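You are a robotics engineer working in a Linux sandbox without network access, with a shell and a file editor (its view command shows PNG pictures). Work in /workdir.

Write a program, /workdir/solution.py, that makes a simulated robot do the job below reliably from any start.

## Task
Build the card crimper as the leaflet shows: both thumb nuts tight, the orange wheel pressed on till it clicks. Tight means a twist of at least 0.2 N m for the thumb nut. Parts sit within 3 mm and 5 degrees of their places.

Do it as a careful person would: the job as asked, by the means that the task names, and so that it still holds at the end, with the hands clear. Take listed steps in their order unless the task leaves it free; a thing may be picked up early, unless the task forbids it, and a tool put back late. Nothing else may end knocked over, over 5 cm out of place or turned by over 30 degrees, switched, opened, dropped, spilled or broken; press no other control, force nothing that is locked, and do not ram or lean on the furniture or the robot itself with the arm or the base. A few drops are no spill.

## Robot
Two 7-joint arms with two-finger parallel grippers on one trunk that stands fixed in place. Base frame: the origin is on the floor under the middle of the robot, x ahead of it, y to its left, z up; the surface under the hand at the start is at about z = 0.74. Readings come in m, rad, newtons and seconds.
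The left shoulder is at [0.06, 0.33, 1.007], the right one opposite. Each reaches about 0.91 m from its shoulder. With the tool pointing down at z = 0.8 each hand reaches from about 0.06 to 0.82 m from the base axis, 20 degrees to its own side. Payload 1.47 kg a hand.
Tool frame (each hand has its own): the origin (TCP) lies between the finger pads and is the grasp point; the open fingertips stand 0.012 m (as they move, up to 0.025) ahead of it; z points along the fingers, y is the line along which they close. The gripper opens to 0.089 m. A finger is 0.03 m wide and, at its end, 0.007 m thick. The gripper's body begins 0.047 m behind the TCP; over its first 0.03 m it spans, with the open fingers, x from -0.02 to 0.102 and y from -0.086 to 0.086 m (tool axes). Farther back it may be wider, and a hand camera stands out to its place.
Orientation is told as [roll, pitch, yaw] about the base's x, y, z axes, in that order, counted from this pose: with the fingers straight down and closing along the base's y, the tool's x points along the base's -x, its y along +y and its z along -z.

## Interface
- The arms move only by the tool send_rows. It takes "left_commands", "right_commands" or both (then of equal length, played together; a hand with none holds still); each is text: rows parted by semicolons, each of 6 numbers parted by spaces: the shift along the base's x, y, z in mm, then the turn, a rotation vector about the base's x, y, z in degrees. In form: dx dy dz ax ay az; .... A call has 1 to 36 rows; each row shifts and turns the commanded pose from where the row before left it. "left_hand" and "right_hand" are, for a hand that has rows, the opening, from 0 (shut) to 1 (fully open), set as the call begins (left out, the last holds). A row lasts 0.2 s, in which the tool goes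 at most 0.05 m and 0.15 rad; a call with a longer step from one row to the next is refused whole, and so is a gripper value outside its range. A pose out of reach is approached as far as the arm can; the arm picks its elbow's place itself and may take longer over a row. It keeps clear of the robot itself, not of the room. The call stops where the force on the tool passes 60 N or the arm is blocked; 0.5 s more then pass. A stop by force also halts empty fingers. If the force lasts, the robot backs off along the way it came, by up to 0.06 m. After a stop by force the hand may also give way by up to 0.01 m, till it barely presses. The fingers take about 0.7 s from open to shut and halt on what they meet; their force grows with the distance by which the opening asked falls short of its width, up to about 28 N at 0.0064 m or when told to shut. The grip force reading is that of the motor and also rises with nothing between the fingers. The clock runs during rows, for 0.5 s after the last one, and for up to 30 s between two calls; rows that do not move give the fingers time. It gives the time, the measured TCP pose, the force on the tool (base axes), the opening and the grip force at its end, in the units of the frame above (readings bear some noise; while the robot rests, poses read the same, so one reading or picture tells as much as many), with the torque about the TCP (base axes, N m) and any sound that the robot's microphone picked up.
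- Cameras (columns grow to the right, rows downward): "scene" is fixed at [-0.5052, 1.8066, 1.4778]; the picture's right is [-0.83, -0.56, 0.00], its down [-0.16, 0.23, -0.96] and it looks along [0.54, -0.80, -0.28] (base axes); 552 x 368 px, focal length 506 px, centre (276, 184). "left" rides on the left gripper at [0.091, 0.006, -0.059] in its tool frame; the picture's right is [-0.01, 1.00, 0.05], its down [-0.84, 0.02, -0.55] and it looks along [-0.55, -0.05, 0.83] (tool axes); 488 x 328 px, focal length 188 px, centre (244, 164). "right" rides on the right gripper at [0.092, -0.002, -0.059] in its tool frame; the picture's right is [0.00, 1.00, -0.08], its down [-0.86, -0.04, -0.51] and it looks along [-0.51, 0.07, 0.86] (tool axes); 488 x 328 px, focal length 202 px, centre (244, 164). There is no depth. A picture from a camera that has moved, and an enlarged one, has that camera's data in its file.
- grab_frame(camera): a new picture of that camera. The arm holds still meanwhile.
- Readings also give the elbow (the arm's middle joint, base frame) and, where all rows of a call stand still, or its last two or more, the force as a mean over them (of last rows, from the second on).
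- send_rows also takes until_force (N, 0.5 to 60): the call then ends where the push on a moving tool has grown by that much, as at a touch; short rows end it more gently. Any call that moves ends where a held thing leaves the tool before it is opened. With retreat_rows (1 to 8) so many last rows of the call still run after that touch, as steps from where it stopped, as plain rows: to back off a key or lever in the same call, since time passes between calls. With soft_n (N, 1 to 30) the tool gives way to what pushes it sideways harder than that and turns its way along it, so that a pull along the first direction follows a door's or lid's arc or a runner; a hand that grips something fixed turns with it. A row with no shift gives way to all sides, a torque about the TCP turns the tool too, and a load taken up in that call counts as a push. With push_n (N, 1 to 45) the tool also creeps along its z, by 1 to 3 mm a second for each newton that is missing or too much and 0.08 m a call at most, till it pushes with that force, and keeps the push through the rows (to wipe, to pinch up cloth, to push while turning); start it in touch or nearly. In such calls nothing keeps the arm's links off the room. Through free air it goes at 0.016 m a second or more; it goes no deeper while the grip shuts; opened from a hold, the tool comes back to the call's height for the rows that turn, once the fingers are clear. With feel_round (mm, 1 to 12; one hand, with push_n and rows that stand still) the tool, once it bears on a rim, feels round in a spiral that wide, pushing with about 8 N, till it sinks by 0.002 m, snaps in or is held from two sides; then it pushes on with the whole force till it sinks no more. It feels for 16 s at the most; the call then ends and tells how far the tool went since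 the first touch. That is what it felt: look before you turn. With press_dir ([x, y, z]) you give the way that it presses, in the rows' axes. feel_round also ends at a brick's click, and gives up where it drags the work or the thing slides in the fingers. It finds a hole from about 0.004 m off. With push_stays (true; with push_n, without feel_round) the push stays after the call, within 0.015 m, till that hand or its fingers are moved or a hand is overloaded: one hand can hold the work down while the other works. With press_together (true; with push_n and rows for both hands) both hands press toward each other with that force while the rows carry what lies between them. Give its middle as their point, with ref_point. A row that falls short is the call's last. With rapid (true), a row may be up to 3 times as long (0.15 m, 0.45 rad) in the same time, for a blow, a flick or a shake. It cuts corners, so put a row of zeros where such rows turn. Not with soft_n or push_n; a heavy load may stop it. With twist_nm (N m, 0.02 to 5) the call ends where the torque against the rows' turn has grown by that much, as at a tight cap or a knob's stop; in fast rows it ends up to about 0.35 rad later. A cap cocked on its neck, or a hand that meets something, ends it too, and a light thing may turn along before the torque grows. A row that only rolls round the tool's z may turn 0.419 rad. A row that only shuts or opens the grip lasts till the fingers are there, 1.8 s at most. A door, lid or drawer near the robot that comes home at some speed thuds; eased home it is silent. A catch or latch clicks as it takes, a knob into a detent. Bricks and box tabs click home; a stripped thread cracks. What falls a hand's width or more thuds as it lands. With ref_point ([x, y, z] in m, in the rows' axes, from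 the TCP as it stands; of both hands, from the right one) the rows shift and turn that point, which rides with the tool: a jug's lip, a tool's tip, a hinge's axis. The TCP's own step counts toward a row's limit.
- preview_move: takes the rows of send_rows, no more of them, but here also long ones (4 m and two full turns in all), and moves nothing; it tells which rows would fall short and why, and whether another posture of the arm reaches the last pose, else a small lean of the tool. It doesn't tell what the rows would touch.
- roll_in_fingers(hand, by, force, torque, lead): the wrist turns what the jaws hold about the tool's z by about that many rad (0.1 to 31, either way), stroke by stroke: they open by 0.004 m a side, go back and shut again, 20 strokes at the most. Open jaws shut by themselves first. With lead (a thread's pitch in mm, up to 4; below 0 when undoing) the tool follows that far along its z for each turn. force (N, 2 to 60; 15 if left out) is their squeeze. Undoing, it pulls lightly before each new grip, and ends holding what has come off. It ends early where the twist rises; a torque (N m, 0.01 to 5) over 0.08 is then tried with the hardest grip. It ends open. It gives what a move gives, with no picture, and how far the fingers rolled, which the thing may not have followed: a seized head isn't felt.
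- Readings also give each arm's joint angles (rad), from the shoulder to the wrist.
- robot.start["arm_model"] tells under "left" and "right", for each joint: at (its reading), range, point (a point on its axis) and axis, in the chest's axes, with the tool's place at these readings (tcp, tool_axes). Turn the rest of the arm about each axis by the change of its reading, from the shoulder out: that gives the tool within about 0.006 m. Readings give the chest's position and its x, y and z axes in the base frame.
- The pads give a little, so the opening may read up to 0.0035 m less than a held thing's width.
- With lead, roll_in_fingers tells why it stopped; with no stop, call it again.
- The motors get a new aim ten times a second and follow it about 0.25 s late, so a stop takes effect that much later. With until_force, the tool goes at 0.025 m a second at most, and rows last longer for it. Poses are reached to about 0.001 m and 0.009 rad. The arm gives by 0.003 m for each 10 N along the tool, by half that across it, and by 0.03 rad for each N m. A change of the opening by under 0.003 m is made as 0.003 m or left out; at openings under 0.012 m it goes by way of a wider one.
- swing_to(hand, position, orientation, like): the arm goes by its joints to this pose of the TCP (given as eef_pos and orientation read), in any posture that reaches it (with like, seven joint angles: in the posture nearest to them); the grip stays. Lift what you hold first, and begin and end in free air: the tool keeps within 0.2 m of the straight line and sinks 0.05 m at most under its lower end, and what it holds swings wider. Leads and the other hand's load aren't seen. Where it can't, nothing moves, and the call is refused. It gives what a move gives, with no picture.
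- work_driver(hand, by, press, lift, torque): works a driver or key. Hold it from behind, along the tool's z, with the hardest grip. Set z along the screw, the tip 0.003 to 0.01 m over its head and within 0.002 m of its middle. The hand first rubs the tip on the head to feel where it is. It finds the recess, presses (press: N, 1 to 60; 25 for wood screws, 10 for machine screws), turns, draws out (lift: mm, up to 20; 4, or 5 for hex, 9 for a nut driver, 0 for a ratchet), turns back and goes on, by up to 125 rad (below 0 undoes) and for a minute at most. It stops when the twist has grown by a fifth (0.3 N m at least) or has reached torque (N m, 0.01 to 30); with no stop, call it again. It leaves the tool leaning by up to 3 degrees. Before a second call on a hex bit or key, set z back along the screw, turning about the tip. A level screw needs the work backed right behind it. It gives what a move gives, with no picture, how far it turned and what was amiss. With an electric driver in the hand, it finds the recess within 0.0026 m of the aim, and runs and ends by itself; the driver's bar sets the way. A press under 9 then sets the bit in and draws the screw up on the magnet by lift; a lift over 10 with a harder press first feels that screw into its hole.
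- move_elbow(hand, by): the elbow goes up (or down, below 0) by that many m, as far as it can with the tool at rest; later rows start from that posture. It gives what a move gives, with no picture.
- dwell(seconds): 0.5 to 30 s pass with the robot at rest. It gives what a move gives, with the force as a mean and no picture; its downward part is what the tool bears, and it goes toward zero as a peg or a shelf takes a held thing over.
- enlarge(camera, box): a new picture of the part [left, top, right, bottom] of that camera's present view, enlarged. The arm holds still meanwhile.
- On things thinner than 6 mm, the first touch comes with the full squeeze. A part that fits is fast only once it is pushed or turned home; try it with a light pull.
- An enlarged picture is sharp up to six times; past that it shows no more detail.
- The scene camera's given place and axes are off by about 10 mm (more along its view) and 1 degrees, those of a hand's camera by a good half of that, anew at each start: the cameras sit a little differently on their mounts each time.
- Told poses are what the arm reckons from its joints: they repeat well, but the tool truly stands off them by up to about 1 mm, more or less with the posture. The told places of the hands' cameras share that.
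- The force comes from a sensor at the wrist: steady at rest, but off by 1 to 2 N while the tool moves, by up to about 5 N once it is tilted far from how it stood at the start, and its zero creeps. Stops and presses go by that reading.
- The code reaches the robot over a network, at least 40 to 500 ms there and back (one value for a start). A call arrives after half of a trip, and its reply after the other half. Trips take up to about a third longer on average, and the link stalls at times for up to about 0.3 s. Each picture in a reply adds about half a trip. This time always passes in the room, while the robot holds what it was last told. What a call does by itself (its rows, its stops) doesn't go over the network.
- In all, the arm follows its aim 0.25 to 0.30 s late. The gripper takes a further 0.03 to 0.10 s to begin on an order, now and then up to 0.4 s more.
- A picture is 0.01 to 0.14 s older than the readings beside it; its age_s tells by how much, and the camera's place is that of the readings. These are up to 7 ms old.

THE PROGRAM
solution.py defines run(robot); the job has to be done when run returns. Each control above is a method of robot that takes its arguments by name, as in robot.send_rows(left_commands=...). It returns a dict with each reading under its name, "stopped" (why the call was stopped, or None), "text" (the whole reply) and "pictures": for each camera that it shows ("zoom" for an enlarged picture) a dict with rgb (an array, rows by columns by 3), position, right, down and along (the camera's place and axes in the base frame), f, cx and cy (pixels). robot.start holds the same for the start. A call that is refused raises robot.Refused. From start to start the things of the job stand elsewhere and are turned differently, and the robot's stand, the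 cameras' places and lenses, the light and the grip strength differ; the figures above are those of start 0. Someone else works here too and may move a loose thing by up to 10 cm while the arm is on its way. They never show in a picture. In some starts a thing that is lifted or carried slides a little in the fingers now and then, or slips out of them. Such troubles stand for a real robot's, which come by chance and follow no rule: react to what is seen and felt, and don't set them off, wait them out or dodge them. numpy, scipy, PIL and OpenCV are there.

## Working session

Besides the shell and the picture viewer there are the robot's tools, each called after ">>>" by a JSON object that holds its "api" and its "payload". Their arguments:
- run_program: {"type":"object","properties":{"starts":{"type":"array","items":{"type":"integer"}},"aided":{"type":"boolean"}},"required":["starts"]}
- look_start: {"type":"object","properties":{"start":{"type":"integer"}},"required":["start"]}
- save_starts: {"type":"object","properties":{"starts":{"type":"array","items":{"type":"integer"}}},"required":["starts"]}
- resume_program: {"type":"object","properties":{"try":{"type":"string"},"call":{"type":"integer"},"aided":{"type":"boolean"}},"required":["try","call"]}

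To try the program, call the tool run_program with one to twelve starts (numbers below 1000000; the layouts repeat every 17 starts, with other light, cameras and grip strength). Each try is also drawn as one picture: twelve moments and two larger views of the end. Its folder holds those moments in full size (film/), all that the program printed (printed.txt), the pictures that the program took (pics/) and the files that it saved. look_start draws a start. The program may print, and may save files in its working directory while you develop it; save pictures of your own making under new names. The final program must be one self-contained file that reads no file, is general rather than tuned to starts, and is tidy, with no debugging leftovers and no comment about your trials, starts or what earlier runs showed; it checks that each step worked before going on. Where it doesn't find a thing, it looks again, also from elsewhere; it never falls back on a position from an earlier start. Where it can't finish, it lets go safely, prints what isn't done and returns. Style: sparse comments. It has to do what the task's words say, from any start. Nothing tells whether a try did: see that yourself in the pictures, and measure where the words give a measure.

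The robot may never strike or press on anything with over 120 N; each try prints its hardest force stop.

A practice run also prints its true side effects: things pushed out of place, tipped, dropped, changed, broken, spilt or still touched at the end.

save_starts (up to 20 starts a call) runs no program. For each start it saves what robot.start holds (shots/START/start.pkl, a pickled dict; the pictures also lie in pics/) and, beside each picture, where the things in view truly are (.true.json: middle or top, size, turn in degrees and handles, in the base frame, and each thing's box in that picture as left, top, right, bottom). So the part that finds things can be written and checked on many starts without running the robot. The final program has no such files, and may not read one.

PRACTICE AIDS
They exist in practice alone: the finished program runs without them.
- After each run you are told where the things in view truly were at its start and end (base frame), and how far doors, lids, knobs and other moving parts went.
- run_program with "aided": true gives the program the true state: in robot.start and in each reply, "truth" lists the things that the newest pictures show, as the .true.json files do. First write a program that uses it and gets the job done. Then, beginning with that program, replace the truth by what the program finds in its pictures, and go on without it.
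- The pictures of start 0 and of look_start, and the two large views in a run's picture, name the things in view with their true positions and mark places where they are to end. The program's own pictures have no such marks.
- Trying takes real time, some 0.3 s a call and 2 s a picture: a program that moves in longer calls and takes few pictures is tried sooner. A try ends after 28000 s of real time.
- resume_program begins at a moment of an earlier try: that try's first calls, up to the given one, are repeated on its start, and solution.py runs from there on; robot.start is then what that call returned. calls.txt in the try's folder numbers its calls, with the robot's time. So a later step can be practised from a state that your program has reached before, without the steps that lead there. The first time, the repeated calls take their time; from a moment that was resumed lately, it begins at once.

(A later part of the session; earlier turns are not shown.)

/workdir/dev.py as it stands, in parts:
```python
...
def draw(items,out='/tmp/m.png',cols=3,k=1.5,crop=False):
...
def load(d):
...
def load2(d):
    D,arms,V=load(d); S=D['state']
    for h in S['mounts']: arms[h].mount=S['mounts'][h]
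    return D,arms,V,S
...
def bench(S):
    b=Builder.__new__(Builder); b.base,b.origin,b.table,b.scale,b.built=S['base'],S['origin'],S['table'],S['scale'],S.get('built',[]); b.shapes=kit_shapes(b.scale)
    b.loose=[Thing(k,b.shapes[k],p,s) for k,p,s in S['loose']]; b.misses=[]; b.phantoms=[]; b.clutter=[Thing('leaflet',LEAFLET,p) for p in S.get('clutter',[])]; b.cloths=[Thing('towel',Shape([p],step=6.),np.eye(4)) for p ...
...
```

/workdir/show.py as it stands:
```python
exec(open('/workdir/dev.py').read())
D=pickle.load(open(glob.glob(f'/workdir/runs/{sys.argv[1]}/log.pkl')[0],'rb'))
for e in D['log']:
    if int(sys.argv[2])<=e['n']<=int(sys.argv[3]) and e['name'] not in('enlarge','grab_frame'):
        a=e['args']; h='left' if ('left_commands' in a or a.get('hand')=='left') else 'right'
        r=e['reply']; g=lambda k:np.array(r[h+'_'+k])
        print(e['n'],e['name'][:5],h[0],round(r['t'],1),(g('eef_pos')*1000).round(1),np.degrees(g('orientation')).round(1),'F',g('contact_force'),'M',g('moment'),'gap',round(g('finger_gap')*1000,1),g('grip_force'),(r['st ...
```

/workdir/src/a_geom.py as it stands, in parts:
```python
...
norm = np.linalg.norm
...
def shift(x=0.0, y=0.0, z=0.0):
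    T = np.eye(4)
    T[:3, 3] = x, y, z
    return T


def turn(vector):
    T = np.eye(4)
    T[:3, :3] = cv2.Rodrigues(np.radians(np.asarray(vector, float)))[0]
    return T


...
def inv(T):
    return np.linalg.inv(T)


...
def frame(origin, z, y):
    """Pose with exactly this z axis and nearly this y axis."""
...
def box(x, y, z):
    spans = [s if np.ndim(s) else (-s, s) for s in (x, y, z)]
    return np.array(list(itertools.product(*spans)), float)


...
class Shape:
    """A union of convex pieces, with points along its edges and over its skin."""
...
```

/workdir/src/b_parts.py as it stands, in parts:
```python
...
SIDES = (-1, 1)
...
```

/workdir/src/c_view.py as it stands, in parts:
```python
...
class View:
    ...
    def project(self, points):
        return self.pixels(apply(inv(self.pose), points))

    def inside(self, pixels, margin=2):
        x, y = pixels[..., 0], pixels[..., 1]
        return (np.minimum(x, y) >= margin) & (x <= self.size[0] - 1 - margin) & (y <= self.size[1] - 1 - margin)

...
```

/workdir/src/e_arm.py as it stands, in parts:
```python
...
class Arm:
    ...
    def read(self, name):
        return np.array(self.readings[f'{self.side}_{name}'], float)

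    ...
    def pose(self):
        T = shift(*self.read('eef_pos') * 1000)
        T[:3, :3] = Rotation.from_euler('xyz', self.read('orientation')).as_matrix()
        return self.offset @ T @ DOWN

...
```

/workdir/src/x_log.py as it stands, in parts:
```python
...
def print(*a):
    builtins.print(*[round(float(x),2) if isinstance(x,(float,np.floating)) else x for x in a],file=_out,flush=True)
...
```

```bash
cd /workdir && tail -22 runs/027_start206/log.txt | cut -c1-200; python3 show.py 027_start206 466 490 | cut -c1-230
```

```text
STEP wheel 0 call 439
   spot wheel 0 0.72 [ 558 -421  765] T0 h9.6;
  plan wheel right ((0, 0, 15), 41.6, -28, 0, 6) cost 83.8 lean 28.0 62.0 gaps 20.0 20.0
  pick 0.78 [-0.37 -0.15  0.   -0.    0.    0.44]
  held 0.99 [ 1.   -0.01 -0.79 -0.3   0.4   0.19]
  base 0.77 [0.39 0.53 0.03]
  held 0.98 [ 0.01 -0.01 -0.01 -0.   -0.01 -0.01]
  base 0.76 [ 0.06 -0.2   0.  ]
  push [-0.72  0.23  0.28] [-0.3 -5.5  1.4] 
   [471] heard: snap
  pressed True
  base 0.82 [ 0.2   4.22 -0.16]
  located 0.87 [-0.85 -0.36  0.53] 0.07
  cpu 5.3
END call 479
   [484] fingers rolled: 0.0 | strokes: 0 | stopped: the jaws are shut, and hold nothing
RECHECK False
  base 0.1 [ 0.05 -0.09  0.11]
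find_base [385.99  21.16 741.86] -61.15 [0.18 0.19 0.22 0.16 0.82 0.44 0.16 0.22] 0.82
   [493] fingers rolled: 0.0 | strokes: 2 | stopped: the twist at the wrist rose to the torque asked for
RECHECK True
  base 0.79 [-0.27 -0.23 -0.2 ]
466 send_ r 1208.8 [ 407.2 -142.8  790.8] [ -0.8  61.7 -80.1] F [-0.7 -6.9  1.1] M [-0.14 -0.14 -0.1 ] gap 44.5 27.4 
467 send_ r 1209.9 [ 407.3 -142.   791. ] [ -0.8  61.6 -80.2] F [ -0.4 -10.3   1.7] M [-0.15 -0.13 -0.05] gap 44.5 27.9 
468 send_ r 1211.2 [ 407.3 -140.9  791.2] [ -0.8  61.5 -80.2] F [ -0.4 -12.6   1.9] M [-0.16 -0.12 -0.03] gap 44.5 28.2 
469 send_ r 1212.2 [ 407.6 -139.3  791. ] [ -0.8  61.4 -80.3] F [ -0.4 -15.2   2.1] M [-0.16 -0.12 -0.01] gap 44.5 27.7 
470 send_ r 1213.5 [ 408.  -137.9  791. ] [ -0.7  61.3 -80.4] F [  0.3 -17.3   2.2] M [-0.21 -0.13 -0.02] gap 44.5 27.7 
471 send_ r 1214.6 [ 407.8 -135.9  791.2] [ -0.8  61.3 -80.3] F [ -0.3 -19.4   2.6] M [-0.22 -0.14  0.07] gap 44.5 27.9 
472 send_ r 1216.3 [ 406.7 -142.1  791.3] [ -0.6  61.5 -79.8] F [0.  2.2 0.9] M [-0.17 -0.17 -0.35] gap 44.5 27.7 
473 send_ r 1218.2 [ 406.5 -143.2  790.9] [ -0.6  61.5 -79.8] F [-1.  -0.3  1.5] M [-0.16 -0.15 -0.15] gap 64.1 0.1 
474 send_ r 1220.7 [ 413.  -178.1  809.8] [ -0.6  61.5 -79.8] F [-1.  -0.2  1.1] M [-0.13 -0.13 -0.14] gap 64.1 0.0 
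475 send_ l 1222.6 [369.2  69.  800. ] [ -0.1 -20.  -79.9] F [ 0.1 -1.4  0.4] M [0.24 0.01 0.02] gap 33.6 0.1 
476 send_ l 1224.7 [369.   69.  914.6] [  0.  -19.9 -79.9] F [-0.4 -1.8  0. ] M [ 0.28 -0.06  0.05] gap 33.6 0.1 
477 swing l 1227.9 [ 310.7  356.4 1011.9] [   0.1   -0.1 -179.9] F [-0.5 -0.3  0.3] M [ 0.06 -0.08  0.  ] gap 33.6 0.0 
480 send_ r 1231.8 [ 413.3 -178.5  909.4] [ -0.6  61.4 -79.9] F [-0.9 -0.3  1. ] M [-0.1  -0.12 -0.14] gap 64.1 0.1 
481 swing r 1235.6 [401.2  20.  913.2] [   0.1   -0.1 -139.7] F [-1.   0.1  1.2] M [ 0.   -0.17 -0.02] gap 64.1 0.0 
482 send_ r 1236.9 [401.3  20.  913.5] [   0.1   -0.1 -139.7] F [-0.9 -0.2  1.3] M [ 0.04 -0.15 -0.02] gap 43.1 0.1 
483 send_ r 1240.2 [401.9  19.7 883.5] [   0.1   -0.1 -139.7] F [-1.   0.1  1.5] M [ 0.   -0.17 -0.02] gap 43.1 0.1 
484 roll_ r 1242.7 [401.9  19.7 883.6] [   0.1   -0.1 -139.7] F [-1.   0.1  1.5] M [-0.01 -0.17 -0.01] gap 0.0 17.5 the jaws are shut, and hold nothing
485 send_ r 1245.2 [402.   19.6 922.8] [   0.1   -0.1 -139.7] F [-0.8 -0.2  1. ] M [ 0.05 -0.13 -0.03] gap 0.0 17.7 
487 swing r 1249.2 [346.8  -4.1 976.3] [  0.1  -0.1 -40.1] F [-1.   0.1  1.3] M [ 0.   -0.16 -0.02] gap 0.0 17.9 
488 send_ r 1250.5 [347.5  -4.3 975.3] [ -0.3   0.2 -40. ] F [-0.9  0.1  1.4] M [ 0.   -0.15 -0.02] gap 88.8 0.1 
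490 swing r 1264.8 [434.6 -19.1 913.4] [   0.     0.  -136.1] F [-0.8  0.   1.4] M [ 0.   -0.14 -0.01] gap 88.8 0.1 
```

```bash
cd /workdir && awk '/STEP drive/{c++} c>=1' runs/027_start219/log.txt | cut -c1-200 | head -50
```

```text
STEP drive roller 0 call 206
   spot drive roller 0 0.68 [ 751 -300  767] T0 h16.3;
  plan drive roller right ((0, 0, 0), 27, 0, 0, 10) cost 0.0 lean 0.0 0.0 gaps 20.0 20.0
  pick 0.7 [ 0.26 -0.05  0.   -0.    0.   -0.16]
   [223] heard: thud | stopped (right hand): the held thing left the tool
LOST the drive roller slipped out of the fingers [531.13 -33.84 907.49]
  base 0.78 [-0.1   0.12 -0.11]
  located 0.0 [-1.35  0.01 -0.26] 0.25
  base 0.78 [ 0.02 -0.3   0.06]
  located 0.0 [ 0.43 -0.04 -0.21] 0.18
  base 0.78 [-0.37  0.07  0.03]
  located 0.01 [1.12 0.02 0.24] 0.72
TROUBLE Lost('the drive roller is not at its place')
   spot drive roller 0
   spot drive roller 1
   spot drive roller 2 0.39 [778 -65 798] T25 h22.8; 0.34 [ 781 -124  783] T23 h12.2;
   spot drive roller 0 0.55 [819 -60 761] T0 h10.7; 0.33 [ 810 -152  769] T0 h18.0;
   spot drive roller 1 0.33 [ 810 -152  768] T0 h17.7;
   spot drive roller 2 0.41 [796 -79 794] T24 h19.9; 0.36 [ 809 -152  771] T24 h-0.4;
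STEP drive roller 1 call 258
   spot drive roller 0
   spot drive roller 1
   spot drive roller 2
TROUBLE Lost('the drive roller is not where it was')
   spot drive roller 0 0.56 [816 -58 754] T0 h3.7;
   spot drive roller 1
   spot drive roller 2 0.41 [805 -65 785] T24 h12.4; 0.38 [ 804 -128  788] T24 h15.5;
STEP drive roller 2 call 276
   spot drive roller 0 0.37 [826 -75 770] T0 h19.7;
   spot drive roller 1 0.37 [826 -75 770] T0 h19.7;
   spot drive roller 2
TROUBLE Lost('the drive roller is not where it was')
   spot drive roller 0 0.34 [ 815 -114  767] T0 h16.5;
   spot drive roller 1 0.34 [ 815 -114  767] T0 h16.5;
   spot drive roller 2 0.44 [ 813 -116  772] T24 h0.4; 0.40 [809 -32 782] T23 h8.7;
   spot drive roller 0 0.32 [ 809 -152  770] T0 h19.5;
   spot drive roller 1 0.32 [ 809 -152  770] T0 h19.5;
   spot drive roller 2 0.52 [805 -62 782] T28 h2.9; 0.35 [ 806 -147  776] T25 h3.3;
STEP drive roller 3 call 306
   spot drive roller 0 0.33 [805 -62 782] T32 h-1.2;
   spot drive roller 1 0.33 [805 -62 782] T32 h-1.2;
   spot drive roller 2 0.33 [805 -62 782] T32 h-1.2;
TROUBLE Lost('the drive roller is not where it was')
   spot drive roller 0 0.33 [ 815 -136  768] T0 h17.6;
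   spot drive roller 1 0.33 [ 815 -136  768] T0 h17.6;
   spot drive roller 2 0.48 [807 -63 789] T24 h15.0;
STEP drive roller 4 call 324
   spot drive roller 0
   spot drive roller 1
   spot drive roller 2
```

```bash
cd /workdir && cat dev.py | head -60; cat > q.py <<'E'
exec(open('/workdir/dev.py').read())
for run in sorted(glob.glob('/workdir/runs/02[47]_start*')):
    D=pickle.load(open(run+'/log.pkl','rb')); out=[]
    for e in D['log']:
        a=e['args']; h='left' if ('left_commands' in a or a.get('hand')=='left') else 'right'; r=e['reply']
        if e['name']=='send_rows':
            F=np.array(r[h+'_contact_force']); M=np.array(r[h+'_moment'])
            if e['tag']=='drag' and r[h+'_finger_gap']<0.008 and norm(F)>2: out.append('drag%s'%F)
            if r[h+'_finger_gap']>0.08 and abs(M[2])>0.25: out.append('M%.2f'%M[2])
    st=D['state']
    print(run[-12:],round(st['scale'],3) if st else None,*out[:8])
E
python3 q.py
```

```text
import pickle,sys,glob,json,os,time
for _f in sorted(glob.glob('/workdir/src/[a-w]_*.py')): exec(compile(open(_f).read(),_f,'exec'))
np.set_printoptions(precision=2,suppress=True,linewidth=200)
def read_pose(r,h):
    T=shift(*np.array(r[h+'_eef_pos'])*1000); T[:3,:3]=Rotation.from_euler('xyz',r[h+'_orientation']).as_matrix()@np.diag([-1.,1,-1]); return T
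class FakeArm:
    def __init__(s,start,h):
        s.side=h; s.gap=88.9; s.hues=[]; s.offset=np.eye(4)
        s.told_mount=inv(read_pose(start,h))@camera_pose(start['pictures'][h]) if h!='scene' else np.eye(4)
        s.mount=s.told_mount.copy()
def draw(items,out='/tmp/m.png',cols=3,k=1.5,crop=False):
    ims={};bb={}
    for view,shape,local,screens in items:
        if id(view) not in ims: ims[id(view)]=cv2.resize((255*(view.rgb/255.)**0.75).astype(np.uint8),None,fx=k,fy=k,interpolation=cv2.INTER_CUBIC); bb[id(view)]=[]
        if shape is None: continue
        idx,px,n=outline(view,shape,local,screens)
        for p in px:
            q=(p+0.5)*k-0.5; bb[id(view)].append(q)
            cv2.circle(ims[id(view)],(int(q[0]*16),int(q[1]*16)),8,(0,255,0),-1,cv2.LINE_AA,4)
    L=[]
    for key,i in ims.items():
        if crop and bb[key]:
            b=np.array(bb[key]); lo=np.maximum(b.min(0)-20,0).astype(int); hi=(b.max(0)+20).astype(int); i=i[lo[1]:hi[1],lo[0]:hi[0]]
        L.append(i)
    tile(L,out,cols)
def tile(L,out='/tmp/m.png',cols=3):
    h=max(i.shape[0] for i in L);w=max(i.shape[1] for i in L);cols=min(cols,len(L))
    M=np.zeros((h*((len(L)+cols-1)//cols),w*cols,3),np.uint8)
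    for j,i in enumerate(L): M[(j//cols)*h:(j//cols)*h+i.shape[0],(j%cols)*w:(j%cols)*w+i.shape[1]]=i if i.ndim==3 else i[...,None]
    cv2.imwrite(out,M[...,::-1])
def load(d):
    D=pickle.load(open(sorted(glob.glob(f'/workdir/runs/{d}*/log.pkl'),key=len)[0],'rb')); st=D['start']
    arms={h:FakeArm(st,h) for h in('left','right','scene')}; V=[]
    for h,m in ((D.get('state') or {}).get('mounts') or {}).items(): arms[h].mount=m
    for e in D['log']:
        if e['name'] in('enlarge','grab_frame'):
            h=e['args']['camera']
            if e['tag'] not in('finger','over','base','drag','rich'): arms[h].offset=(D.get('state') or {}).get('offsets',{}).get(h,np.eye(4))
            if len(arms[h].hues)==0 and e['tag']!='finger': arms[h].hues=list((D.get('state') or {}).get('hues',{}).get(h,[]))
            pass; arms[h].gap=e['read'].get(h+'_finger_gap',0)*1000
            v=View(list(e['reply']['pictures'].values())[0],arms[h]); v.tag=e['tag']; v.n=e['n']; v.truth=e['reply'].get('truth'); V.append(v)
    return D,arms,V
def gam(i,g=0.7): return (255*(i/255.)**g).astype(np.uint8)
def truth(s):
    T={}
    for d in [s]+[k for k in range(140) if k%17==s%17]:
        for f in glob.glob(f'/workdir/shots/{d}/pics/*.true.json'):
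            for t in json.load(open(f))['things']:
                if 'centre' in t: T.setdefault(t['name']+str(np.round(t['centre'][:2],2)),t)
    return list(T.values())
def load2(d):
    D,arms,V=load(d); S=D['state']
    for h in S['mounts']: arms[h].mount=S['mounts'][h]
    return D,arms,V,S
KIND={'slotted cheek':'cheek','bearing block':'block','feed table':'feed table','long drive roller':'drive roller','red roller':'red roller','top bar':'top bar','thumb nut':'nut','hand wheel':'wheel','peg board':'board','roller board':'board'}
def true_things(s,shapes):
    out=[]
    for t in truth(s):
        if t['name'] in KIND:
            k=KIND[t['name']]; sh=shapes[k]; c=np.array(t['centre'])*1000
024_start204 1.048 drag[ 6.5 -2.4  0.3]
024_start205 1.05 drag[-2.3 -0.3  1.1] drag[ 6.5 -0.8  0.9]
024_start206 1.069
024_start207 1.014 drag[10.8 -0.1  0.4]
024_start208 1.059 drag[ 4.3 -0.1 -0.2]
024_start209 1.046 drag[ 3.5 -0.5  0.2]
024_start210 0.966 drag[ 5.5 -1.   0.1]
024_start211 0.952 drag[ 1.1 -1.8 -0.4] drag[ 5.4 -0.6 -0.4]
024_start212 0.999 drag[ 3.9  0.3 -0.1]
024_start213 0.941 drag[-0.3 -2.1  0.1] drag[ 6.5 -0.9  0.2]
024_start214 0.931 drag[-2.  -2.   0.9] drag[ 6.6 -1.5  0.1]
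024_start215 1.07 drag[ 3.8 -0.9 -0.2]
027_start204 1.048 drag[ 6.2 -2.4  0.1] M-0.80 M-1.04 M-0.98
027_start206 1.07 drag[ 2.5 -0.7  0. ]
027_start207 1.014 drag[11.   0.3  0.1] M1.84
027_start209 1.045 drag[ 3.1 -1.1 -0.1] M-0.45 M-0.55 M-0.53
027_start216 0.977 drag[ 1.6 -2.   0.1] drag[ 7.8 -2.3 -0.2] M-1.28
027_start217 1.064 drag[ 5.3 -0.9 -0.1] M0.89
027_start218 0.926
027_start219 1.061 drag[ 9.2 -0.8 -0.2]
027_start220 0.971 drag[ 5.8 -0.7 -0.2] M1.29
```

```bash
cd /workdir && sed -n 60,120p dev.py; awk '/STEP nut/{c++} c>=1' runs/027_start220/log.txt | grep -E "STEP|plan|miss|TOUCH" | cut -c1-150 | head -40;  awk '/STEP nut/{c++} c>=2' runs/027_start209/log.txt | grep -E "STEP|plan|miss|TOUCH|spot" | cut -c1-150 | head -8
```

```text
            k=KIND[t['name']]; sh=shapes[k]; c=np.array(t['centre'])*1000
            if any(o.kind==k and norm(o.middle-c)<30 for o in out): continue
            P=shift(*c)@turn((t['yaw']-90*('roller' in k))*Z)@shift(*-sh.middle)
            if k=='board': P[2,3]=t['foot_top_z'][0]*1000
            o=Thing(k,sh,P); o.tilt=t.get('tilt',0) if 'roller' not in k else 0; out.append(o)
    return out
RUNS=[f'017_start{s}' for s in (0,1,3,5,7,9,10,12,14,16)]
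def bench(S):
    b=Builder.__new__(Builder); b.base,b.origin,b.table,b.scale,b.built=S['base'],S['origin'],S['table'],S['scale'],S.get('built',[]); b.shapes=kit_shapes(b.scale)
    b.loose=[Thing(k,b.shapes[k],p,s) for k,p,s in S['loose']]; b.misses=[]; b.phantoms=[]; b.clutter=[Thing('leaflet',LEAFLET,p) for p in S.get('clutter',[])]; b.cloths=[Thing('towel',Shape([p],step=6.),np.eye(4)) for p in S.get('cloths',[])]; b.busy=None; return b
def with_arms(b,D):
    class R: start=D['start']
    r=dict(D['start']); b.left,b.right=b.arms=Arm(R,'left',r),Arm(R,'right',r)
    for a in b.arms: a.mount=D['state']['mounts'][a.side]
    return b
ALL=[f'024_start{s}' for s in range(204,216)]+['017_start12','020_start13','017_start14','017_start16']
STEP nut 0 call 375
  plan nut right ((0, 0, 11.5), 27.5, 0, 0, 6) cost 0.0 lean 0.0 0.0 gaps 20.0 20.0
  miss [-2.19 -1.04 -6.1   0.43  0.55 -0.22] 47.6 26.69
STEP nut 1 call 390
  plan nut right ((0, 0, 11.5), 27.5, 0, 0, 3) cost 12.0 lean 0.0 0.0 gaps 20.0 20.0
  miss [-0.59 -0.26 -4.17  0.35  0.23  0.13] 46.8 26.69
STEP nut 2 call 404
  plan nut right ((0, 0, 11.5), 27.5, 0, 0, 6) cost 15.0 lean 0.0 0.0 gaps 20.0 20.0
  miss [-1.56 -0.18 -7.16  0.27  0.68  0.19] 46.8 26.69
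STEP nut 3 call 418
  plan nut right ((0, 0, 11.5), 27.5, 0, 0, 0.5) cost 22.0 lean 0.0 0.0 gaps 20.0 20.0
   [438] stopped in row 14 (right hand): TOUCH
STEP nut 0 call 464
  plan nut right ((0, 0, 11.5), 27.5, 0, 0, 6) cost 0.0 lean 0.0 0.0 gaps 20.0 20.0
  miss [-1.   -0.27 -7.07  0.33  0.65  0.32] 47.2 26.69
STEP nut 1 call 477
  plan nut right ((0, 0, 11.5), 27.5, 0, 0, 3) cost 12.0 lean 0.0 0.0 gaps 20.0 20.0
  miss [-0.61 -0.73 -4.08  0.02  0.31  0.21] 47.2 26.69
STEP nut 2 call 491
  plan nut right ((0, 0, 11.5), 27.5, 0, 0, 6) cost 15.0 lean 0.0 0.0 gaps 20.0 20.0
  miss [-1.44 -0.97 -6.55  0.48  0.57  0.31] 46.8 26.69
STEP nut 3 call 505
  plan nut right ((0, 0, 11.5), 27.5, 8, 0, 6) cost 15.2 lean 8.0 8.0 gaps 20.0 20.0
  miss [-1.98 -0.91 -7.22  0.15  0.49 -0.13] 46.4 26.69
STEP nut 4 call 519
  plan nut right ((0, 0, 11.5), 27.5, -8, 0, 6) cost 15.2 lean 8.0 8.0 gaps 20.0 20.0
  miss [-0.82 -0.09 -6.91  0.58  0.82 -0.08] 46.4 26.69
STEP nut 5 call 533
  plan nut right ((0, 0, 11.5), 27.5, 0, 0, 0.5) cost 22.0 lean 0.0 0.0 gaps 20.0 20.0
   [554] stopped in row 14 (right hand): TOUCH
STEP wheel 0 call 587
  plan wheel right ((0, 0, 15), 41.6, -28, 0, 0) cost 106.2 lean 29.2 62.0 gaps 12.0 20.0
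   [614] stopped in row 11 (right hand): TOUCH
   [636] stopped in row 6 (right hand): TOUCH
STEP nut 0 call 453
   spot nut 0 0.82 [ 667 -374  751] T0 h9.4;
  plan nut right ((0, 0, 11.5), 27.5, 0, 0, 6) cost 0.0 lean 0.0 0.0 gaps 20.0 20.0
   [464] stopped in row 10 (right hand): TOUCH
  miss [ -1.48  -0.24 -13.44   0.01   0.23  -0.01] 48.8 28.73
STEP nut 1 call 466
   spot nut 0 0.82 [ 670 -373  751] T0 h9.3;
  plan nut right ((0, 0, 11.5), 27.5, 0, 0, 3) cost 12.0 lean 0.0 0.0 gaps 20.0 20.0
```

```bash
cd /workdir && cat src/d_find.py
```

```text
# ---------------------------------------------------------------- finding things

SURE = 0.45


def patches(view, colour, height, smallest=60):
    """Outlines of the patches of a colour, cast onto a level plane."""
    mask = cv2.morphologyEx((view.colour(colour) > 0.5).astype(np.uint8), cv2.MORPH_CLOSE, np.ones((3, 3)))
    mask = cv2.morphologyEx(mask, cv2.MORPH_OPEN, cv2.getStructuringElement(cv2.MORPH_ELLIPSE, (9, 9)))
    contours = cv2.findContours(mask, cv2.RETR_EXTERNAL, cv2.CHAIN_APPROX_NONE)[0]
    return [view.cast(c[:, 0], height)[:, :2].astype(np.float32) for c in contours if cv2.contourArea(c) > smallest]


def spot_base(view, table):
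    """Rough pose of the teal plate, up to a quarter turn."""
    for patch in sorted(patches(view, 'teal', table + 10), key=cv2.contourArea, reverse=True):
        centre, size, yaw = cv2.minAreaRect(patch)
        if 115 < min(size) and max(size) < 210 and cv2.contourArea(patch) > 0.6 * size[0] * size[1]:
            return shift(*centre, table) @ turn(yaw * Z)
    return None


def rod_support(items):
    """The worst view's support of the plate, and the mean support of the rods and pins."""
    found = [(item[1].owner[index] == 0, score) for item in items for index, score in [support(*item)]]
    return (min(score[plate].sum() / max(plate.sum(), 20) for plate, score in found),
            np.mean([score[~plate].sum() / max((~plate).sum(), 20) for plate, score in found]))


def finger_items(view, mount):
    return [(view, PAD, inv(mount) @ finger, []) for finger in finger_poses(view.gap)]


def mount_from_fingers(view):
    """The camera's place on the hand, from a picture of the fingers."""
    def scene(x):
        return finger_items(view, nudged(view.arm.told_mount, x))

    fits = []
    for z in np.arange(-24, 25):
        shifts = np.mgrid[-20:21, -18:19, z:z + 1].reshape(3, -1).T
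        scores = sum(match([view], PAD, view.tool @ finger, -shifts @ view.tool[:3, :3].T, 1.5) for finger in finger_poses(view.gap))
        fits.append(fit_edges(scene, [10, 10, 10, 0.6, 0.6, 0.6], (7, 5, 3, 2), np.r_[shifts[scores.argmax()], 0, 0, 0]))
    return nudged(view.arm.told_mount, max(fits, key=lambda x: mean_support(scene(x))))


def calibrate(views, finger_view, base, scale):
    """Fits the base's pose, the kit's scale and a camera's true mount, and tells how well they fit."""
    arm, shape = finger_view.arm, Shape(PIECES['base'], step=3.0)

    def base_items(x):
        pose = nudged(base, x[:6]) @ np.diag([scale + x[6] / 100] * 3 + [1])
        return [(view, shape, inv(view.tool @ nudged(arm.told_mount, x[7:])) @ pose, []) for view in views]

    spread = [8, 8, 8, 0.05, 0.05, 3, 4]
    x = fit_edges(base_items, spread + [0] * 6, (28, 20, 14, 10), np.r_[np.zeros(7), between(arm.told_mount, arm.mount)])
    x = fit_edges(lambda x: base_items(x) + finger_items(finger_view, nudged(arm.told_mount, x[7:])),
                  spread + [10, 10, 10, 0.6, 0.6, 0.6], (10, 7, 7, 5, 3, 2, 2), x)
    return nudged(base, x[:6] * (1, 1, 1, 0, 0, 1)), scale + x[6] / 100, nudged(arm.told_mount, x[7:]), rod_support(base_items(x))


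def sweep(view, points, spots):
    """Pixels of some points, shifted to each spot in turn."""
    back = inv(view.pose)
    return view.pixels((points @ back[:3, :3].T)[None] + apply(back, spots)[:, None]).astype(np.float32)


def painted(views, kind, points, spots):
    """The share of the points that show the part's colour, when they are shifted to each spot."""
    paint, seen = np.zeros((2, len(spots)))
    for view in views:
        pixels = sweep(view, points, spots)
        paint += view.lookup(view.colour(PAINT[kind]), pixels).mean(1)
        seen += view.lookup(view.clear(), pixels).mean(1)
    return paint / (seen + 0.3)


def spot_leaflet(views, origin):
    """The leaflet on its stand, beyond the base: paper along its lower edge, and none round that."""
    spots = origin + np.mgrid[100:340:5, -150:151:10, 0:1].reshape(3, -1).T
    paper = [(x, y, 1.4 * x) for x in (5, 12) for y in range(-200, 201, 40)]
    bare = [(-6, y, 0) for y in range(-200, 201, 40)] + [(x, 220 * a, 1.4 * x) for x in (5, 12, 20) for a in SIDES]
    fits = []
    for yaw in range(-18, 19, 2):
        scores = np.subtract(*(painted(views, 'leaflet', apply(turn(yaw * Z), points), spots) for points in (paper, bare)))
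        fits.append((scores.max(), shift(*spots[scores.argmax()]) @ turn(yaw * Z)))
    score, pose = max(fits, key=lambda fit: fit[0])
    return [Thing('leaflet', LEAFLET, pose, score)] if score > 0.3 else []


def spot_towel(views, middle, table):
    """The tea towel, as a slab round its patch of colour."""
    grid = np.mgrid[-330:331:6, -400:401:6, 0:1][..., 0].T + (*middle[:2], table + 12)
    mask = painted(views, 'towel', 0 * Z[None], grid.reshape(-1, 3)).reshape(grid.shape[:2]) > 0.5
    labels, count = ndimage.label(ndimage.binary_opening(mask, iterations=2))
    patches = [grid[labels == k] for k in range(1, count + 1)]
    hulls = [patch[ConvexHull(patch[:, :2]).vertices] for patch in patches if len(patch) > 120]
    return [Thing('towel', Shape([np.vstack([hull - 12 * Z, hull + 25 * Z])], step=6.0), np.eye(4)) for hull in hulls]


def inner_points(kind, shape):
    points = shape.skin - 2 * shape.skin_normal
    if kind == 'base':
        return np.mgrid[-68:69:136, -64:65:16, 10:11].reshape(3, -1).T
    return points[abs(points[:, 0]) < 38] if 'roller' in kind else points


def match(views, shape, pose, spots, step):
    """How well a shape fits the pictures' edges when its pose is shifted to each of these neighbouring spots."""
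    edges, seen = np.zeros((2, len(spots)))
    for view in views:
        eye = apply(inv(pose), view.pose[:3, 3] - spots.mean(0))
        index = shape.edges_seen(eye)
        index = index[np.linspace(0, len(index) - 1, 60).astype(int)]
        points = apply(pose, shape.edge[index])
        ends = sweep(view, np.vstack([points, points + shape.tangent[index] @ pose[:3, :3].T]), spots.mean(0)[None])[0]
        bearing = np.round((heading((ends[60:] - ends[:60]).T) + 90) / 180 * BEARINGS).astype(int) % BEARINGS
        shrink = max(1.0, round(1.5 ** round(np.log(0.4 * step * view.f / norm(eye)) / np.log(1.5)), 2))
        maps = view.edge_maps(shrink)
        pixels = sweep(view, points, spots)
        column, row = (np.clip(((pixels[..., k] + 0.5) / shrink).astype(int), 0, maps.shape[2 - k] - 1) for k in (0, 1))
        inside = view.inside(pixels)
        edges += (maps[bearing, row, column] * inside).mean(1)
        seen += inside.mean(1)
    return edges / (seen + 0.3)


def guesses(views, kind, shape, poses, middle, reach, count):
    """The likeliest of these poses of a part, each tried at every spot within reach of the middle."""
    step = search_step(shape)
    ticks = np.arange(-reach, reach + step, step)
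    spots = np.stack(np.meshgrid(ticks + middle[0], ticks + middle[1], [0]), -1).reshape(-1, 3)
    inner = inner_points(kind, shape)
    inner = inner[::len(inner) // 16]
    heights = np.unique(np.round([apply(pose, inner)[:, 2].mean() / 5 for pose in poses])) * 5
    coloured = np.any([painted(views, kind, height * Z[None], spots) > 0.45 for height in heights], axis=0)
    slack = max(shape.distance(shape.middle), 0) + 5
    spots = spots[ndimage.maximum_filter(coloured.reshape(len(ticks), -1), 1 + 2 * int(slack / step + 1)).ravel()]
    tiles = ((spots[:, :2] - middle[:2] + reach) // 90) @ (1, 100)
    found = []
    for pose in poses:
        paint = painted(views, kind, apply(pose, inner), spots)
        likely = paint > max(0.4, 0.7 * paint.max(initial=0))
        for tile in np.unique(tiles[likely]):
            near = spots[likely & (tiles == tile)]
            showing = [view for view in views if view.inside(view.project(near + pose[:3, 3]), -20).any()]
            scores = match(showing, shape, pose, near, step) * paint[likely & (tiles == tile)]
            for _ in range(2):
                best = scores.argmax()
                found.append((scores[best], shift(*near[best]) @ pose))
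                scores = scores * (norm(near - near[best], axis=1) > 0.7 * shape.radius)
    chosen = []
    for _, pose in sorted(found, key=lambda entry: -entry[0]):
        if sum(norm(apply(pose, shape.middle) - apply(other, shape.middle)) < 0.7 * shape.radius for other in chosen) < 10:
            chosen.append(pose)
            if len(chosen) == count:
                break
    return [sharpened(views, shape, pose) for pose in chosen]


def sharpened(views, shape, pose):
    """The best of the poses that lie between a guess and its neighbours on the grid of the search."""
    step, middle = search_step(shape) / 3, apply(pose, shape.middle)
    views = [view for view in views if view.inside(view.project(middle), -20)]
    spots = middle + step * np.mgrid[-3:4, -3:4, -1:2].reshape(3, -1).T
    fits = []
    for yaw in np.degrees(2 * step / shape.radius) * np.array([0, -1, 1]):
        turned = turn(yaw * Z) @ shift(*-middle) @ pose
        scores = match(views, shape, turned, spots, 1.5 * step)
        fits.append((scores.max(), shift(*spots[scores.argmax()]) @ turned))
    return max(fits, key=lambda fit: fit[0])[1]


def search_step(shape):
    return 1.5 + shape.radius / 20


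def rest_poses(kind, shape, table, scale, effort):
    """Poses in which a part may lie over the origin; with more effort, odder ones."""
    usual, odd = RESTS[kind]
    rests = [(turn(vector), period) for vector, period in usual + odd * (effort > 0)]
    if effort > 1:
        rests += [(turn(24 * axis) @ rest, 360) for rest, period in rests for axis in (X, Y, -X, -Y)[:1 + period // 100]]
    stride = np.degrees(2 * search_step(shape) / shape.radius)
    poses = []
    for (rest, period), height in itertools.product(rests, PERCHES.get(kind, (0, 9))):
        pose = rest @ shift(*-shape.middle)
        pose = shift(z=table + height * scale - apply(pose, shape.corners)[:, 2].min()) @ pose
        poses += [turn(yaw * Z) @ pose for yaw in np.linspace(0, period, int(period / stride) + 1, endpoint=False)]
    return poses


def thing_items(views, shape, pose, others):
    items = []
    for view in views:
        back = inv(view.pose)
        items.append((view, shape, back @ pose, view.fingers() + [(other, back @ place, 0.0) for other, place in others]))
    return items


def refine(views, thing, others=(), spread=(6, 6, 4, 8, 8, 10), reaches=(5, 3, 2, 2)):
    """The thing fitted to the pictures' edges, with a score from 0 to 1. Reaches are in mm."""
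    views = [view for view in views if view.inside(view.project(thing.middle), -10)]
    if not views:
        return Thing(thing.kind, *thing)
    others = [other for other in others if norm(other.middle - thing.middle) < other.shape.radius + thing.shape.radius + 40]
    centred, offset = thing.pose @ shift(*thing.shape.middle), shift(*-thing.shape.middle)
    zoom = max(1.0, np.mean([view.f / norm(view.pose[:3, 3] - thing.middle) for view in views]))
    reaches = [reach * zoom for reach in reaches] + [reach for reach in (5, 3, 2) if reach < reaches[-1] * zoom]
    x = fit_edges(lambda x: thing_items(views, thing.shape, nudged(centred, x) @ offset, others), spread, reaches)
    pose = nudged(centred, x) @ offset
    inner = apply(pose, inner_points(thing.kind, thing.shape))
    paint = []
    for view in views:
        pixels = view.project(inner)
        shown = view.lookup(view.clear(), pixels) > 0
        for shape, place in others:
            shown &= ~shape.hides(apply(inv(place), inner), apply(inv(place), view.pose[:3, 3]))
        paint.extend(view.lookup(view.colour(PAINT[thing.kind]), pixels[shown]))
    score = mean_support(thing_items(views, thing.shape, pose, others)) * np.sum(paint) / (len(paint) + 0.1 * len(inner))
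    in_frame = max(view.inside(view.project(inner)).mean() for view in views)
    return Thing(thing.kind, thing.shape, pose, score * min(1.0, in_frame / 0.75))


def levelled(views, thing, others):
    """The thing set flat on its nearest face, if the pictures allow it."""
    axes = np.vstack([thing.pose[:3, :3].T, -thing.pose[:3, :3].T])
    up = axes[axes[:, 2].argmax()]
    centred = nudged(thing.pose @ shift(*thing.shape.middle), np.r_[0, 0, 0, unit(np.cross(up, Z)) * angle(up, Z)])
    flat = refine(views, Thing(thing.kind, thing.shape, centred @ shift(*-thing.shape.middle)), others, (6, 6, 4, 0, 0, 10), (2, 2))
    return flat if flat.score > thing.score - 0.03 else thing


def detect(views, kind, shape, poses, others, count):
    """Up to so many parts of a kind that lie near some of these poses, the surest first."""
    fits = [refine(views, Thing(kind, shape, pose), others) for pose in poses]
    found = []
    for thing in sorted(fits, key=lambda thing: -thing.score):
        inner = apply(thing.pose, inner_points(kind, shape))
        overlap = sum(np.mean(other.distance(apply(inv(pose), inner)) < 0) for other, pose in found + list(others))
        if len(found) < count and overlap < 0.06:
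            found.append(levelled(views, thing, list(others) + found))
    return found
```

```bash
cd /workdir && python3 show.py 027_start220 382 390 | cut -c1-200; python3 - <<'E'
import pickle
D=pickle.load(open('/workdir/runs/027_start220/log.pkl','rb'))
for e in D['log']:
    if e['n'] in (388,): print(e['args']); print(e['reply']['text'])
E
```

```text
382 send_ r 763.0 [ 691.  -124.3  925.1] [   0.     0.  -124.7] F [0.4 0.3 0. ] M [-0.03  0.06  0.  ] gap 88.8 0.1 
384 swing r 765.4 [ 683.8 -129.9  906.7] [   0.     0.  -162.2] F [0.3 0.3 0.2] M [-0.02  0.04  0.01] gap 88.8 0.1 
385 send_ r 767.7 [ 684.2 -129.4  832.4] [   0.     0.  -161.6] F [0.6 0.1 0.2] M [0.   0.08 0.  ] gap 47.2 0.1 
387 send_ r 769.1 [ 684.6 -129.2  818. ] [   0.     0.1 -162.3] F [0.5 0.3 0.1] M [-0.02  0.08  0.01] gap 47.2 0.2 
388 send_ r 772.2 [ 686.7 -128.3  794.3] [   0.6    0.4 -162.5] F [-1.4  0.2  9. ] M [-0.34 -0.03 -0.06] gap 47.6 1.2 
389 send_ r 773.8 [ 686.8 -128.3  794.3] [   0.6    0.4 -162.5] F [-1.1  0.2  8.8] M [-0.33 -0.03 -0.06] gap 47.6 1.3 
390 send_ r 775.6 [ 684.3 -129.2  822.7] [   0.     0.  -162.4] F [0.4 0.3 0.2] M [-0.02  0.06  0.  ] gap 47.2 0.1 
{'right_commands': '0.0 0.0 -1.0 0.0 0.0 0.0; 0.0 0.0 -2.2 0.0 0.0 0.0; 0.0 0.0 -3.4 0.0 0.0 0.0; 0.0 0.0 -3.3 0.0 0.0 0.0; 0.0 0.0 -3.4 0.0 0.0 0.0; 0.0 0.0 -3.4 0.0 0.0 0.0; 0.0 0.0 -3.4 0.0 0.0 0.0; 0.0 0.0 -3.3 0.0 0.0 0.0; 0.0 0.0 -3.4 0.0 0.0 0.0; 0.0 0.0 -2.2 0.0 0.0 0.0; 0.0 0.0 -1.0 0.0 0.0 0.0; 0.0 0.0 0.0 0.0 0.0 0.0', 'until_force': 11}
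t: 772.2
left_eef_pos: [0.31, 0.4009, 1.0212]
left_orientation: [0.0, 0.002, 3.14]
left_contact_force: [-0.1, 0.4, 0.2]
left_moment: [-0.07, -0.01, -0.01]
left_finger_gap: 0.0652
left_grip_force: 0.0
left_joint angles: [-0.276, -0.775, 0.0, 2.525, 0.0, 1.388, -0.278]
left_elbow: [-0.1011, 0.284, 1.2531]
right_eef_pos: [0.6867, -0.1283, 0.7943]
right_orientation: [0.01, 0.007, -2.836]
right_contact_force: [-1.4, 0.2, 9.0]
right_moment: [-0.34, -0.03, -0.06]
right_finger_gap: 0.0476
right_grip_force: 1.2
right_joint angles: [0.319, 0.834, -0.007, 1.321, -0.005, 0.981, 0.012]
right_elbow: [0.3001, -0.2509, 1.1648]
right joints allow a turn about the tool's z of: [3.316, -3.491]
chest position: [-0.0003, -0.0001, 1.0069]
chest axes: [[1.0, 0.0, 0.0002], [0.0, 1.0, 0.0], [-0.0002, 0.0, 1.0]]
```

```bash
cd /workdir && export OMP_NUM_THREADS=1 OPENBLAS_NUM_THREADS=1; cat > q.py <<'E'
exec(open('/workdir/dev.py').read())
D,arms,V,S=load2('027_start220')
b=bench(D['states'][min(D['states'])])
vs=[v for v in V if v.tag in('inspect','pick') and 376<v.n<390]
sh=Shape([box((51*a,59*a),14,(-21,1)) for a in SIDES],scale=b.scale)
items=[(v,sh,inv(v.pose)@frame(t.pose[:3,3],Z,np.cross(Z,t.pose[:3,0])),[]) for v in vs for t in b.loose if 'roller' in t.kind]
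vs2=[v for v in V if v.tag in('inspect','pick') and 170<v.n<260]
for v in vs2:
    for t in b.loose:
        if 'roller' in t.kind and norm(v.project(t.middle)-[244,164])<40 and len(items)<12: items+=[(v,sh,inv(v.pose)@frame(u.pose[:3,3],Z,np.cross(Z,u.pose[:3,0])),[]) for u in b.loose if 'roller' in u.kind]
draw(items,k=1.0)
E
python3 q.py; sed -n 1,75p src/a_geom.py
```

```text
"""Builds the card crimper. Lengths are in mm, angles in degrees, poses are 4x4 matrices."""
import itertools
import re
from contextlib import suppress

import cv2
import numpy as np
from scipy import ndimage
from scipy.spatial import ConvexHull
from scipy.spatial.transform import Rotation

norm = np.linalg.norm
X, Y, Z = np.eye(3)
FAR = 12.0


class Failed(Exception):
    """A step did not work."""


class Lost(Failed):
    """A part is not where it was thought to be."""


class Refused(Failed):
    """The robot did not take a call."""


def persist(action, *arguments, times=3):
    for _ in range(times - 1):
        with suppress(Failed):
            return action(*arguments)
    return action(*arguments)


# ---------------------------------------------------------------- poses

def shift(x=0.0, y=0.0, z=0.0):
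    T = np.eye(4)
    T[:3, 3] = x, y, z
    return T


def turn(vector):
    T = np.eye(4)
    T[:3, :3] = cv2.Rodrigues(np.radians(np.asarray(vector, float)))[0]
    return T


def rotvec(T):
    return Rotation.from_matrix(T[:3, :3]).as_rotvec(degrees=True)


def inv(T):
    return np.linalg.inv(T)


def apply(T, points):
    return np.asarray(points, float) @ T[:3, :3].T + T[:3, 3]


def unit(v):
    return v / np.maximum(norm(v, axis=-1, keepdims=True), 1e-12)


def frame(origin, z, y):
    """Pose with exactly this z axis and nearly this y axis."""
    T = shift(*origin)
    z = unit(np.asarray(z, float))
    x = unit(np.cross(y, z))
    T[:3, :3] = np.c_[x, np.cross(z, x), z]
    return T


def nudged(T, step):
```

View /tmp/m.png

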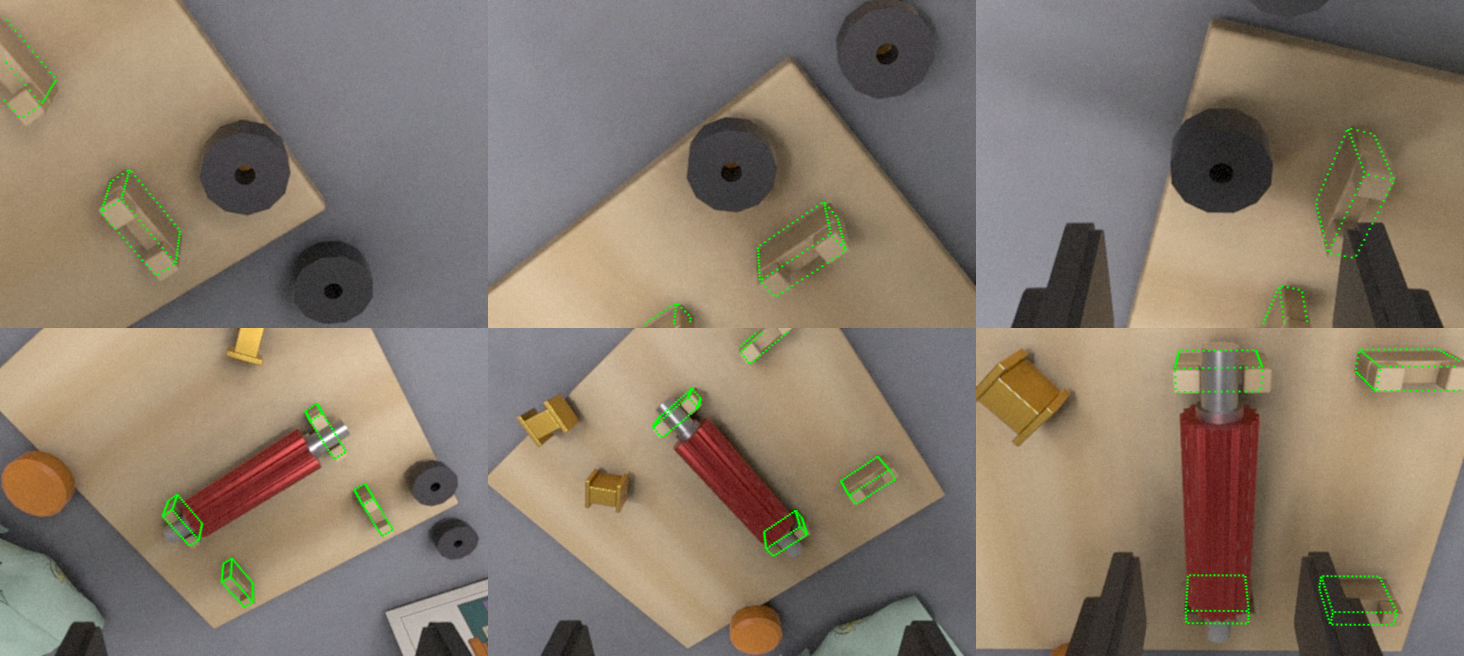

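```bash
cd /workdir && export OMP_NUM_THREADS=1 OPENBLAS_NUM_THREADS=1; cat > q.py <<'E'
exec(open('/workdir/dev.py').read())
D,arms,V,S=load2('027_start219')
b=bench(S)
P=shift(823,-61,750)@turn(82*Z)@shift(*-b.shapes['drive roller'].middle)
vs=[v for v in V if 240<v.n<282 and v.inside(v.project(P[:3,3]))]
print([(v.n,v.tag) for v in vs], b.clutter[0].pose, b.table)
items=[(v,sh,inv(v.pose)@p,[]) for v in vs[:9] for sh,p in (b.clutter[0],)]
draw(items,k=1.0)
E
python3 q.py
```

```text
[(241, 'survey'), (245, 'survey'), (250, 'survey'), (254, 'survey'), (257, 'survey'), (261, 'inspect'), (264, 'inspect'), (267, 'survey'), (268, 'survey'), (271, 'survey'), (272, 'survey'), (275, 'survey'), (276, 'survey'), (279, 'inspect')] [[  1.     0.03   0.   834.85]
 [ -0.03   1.     0.   -45.86]
 [  0.     0.     1.   736.78]
 [  0.     0.     0.     1.  ]] 736.293290278642
```

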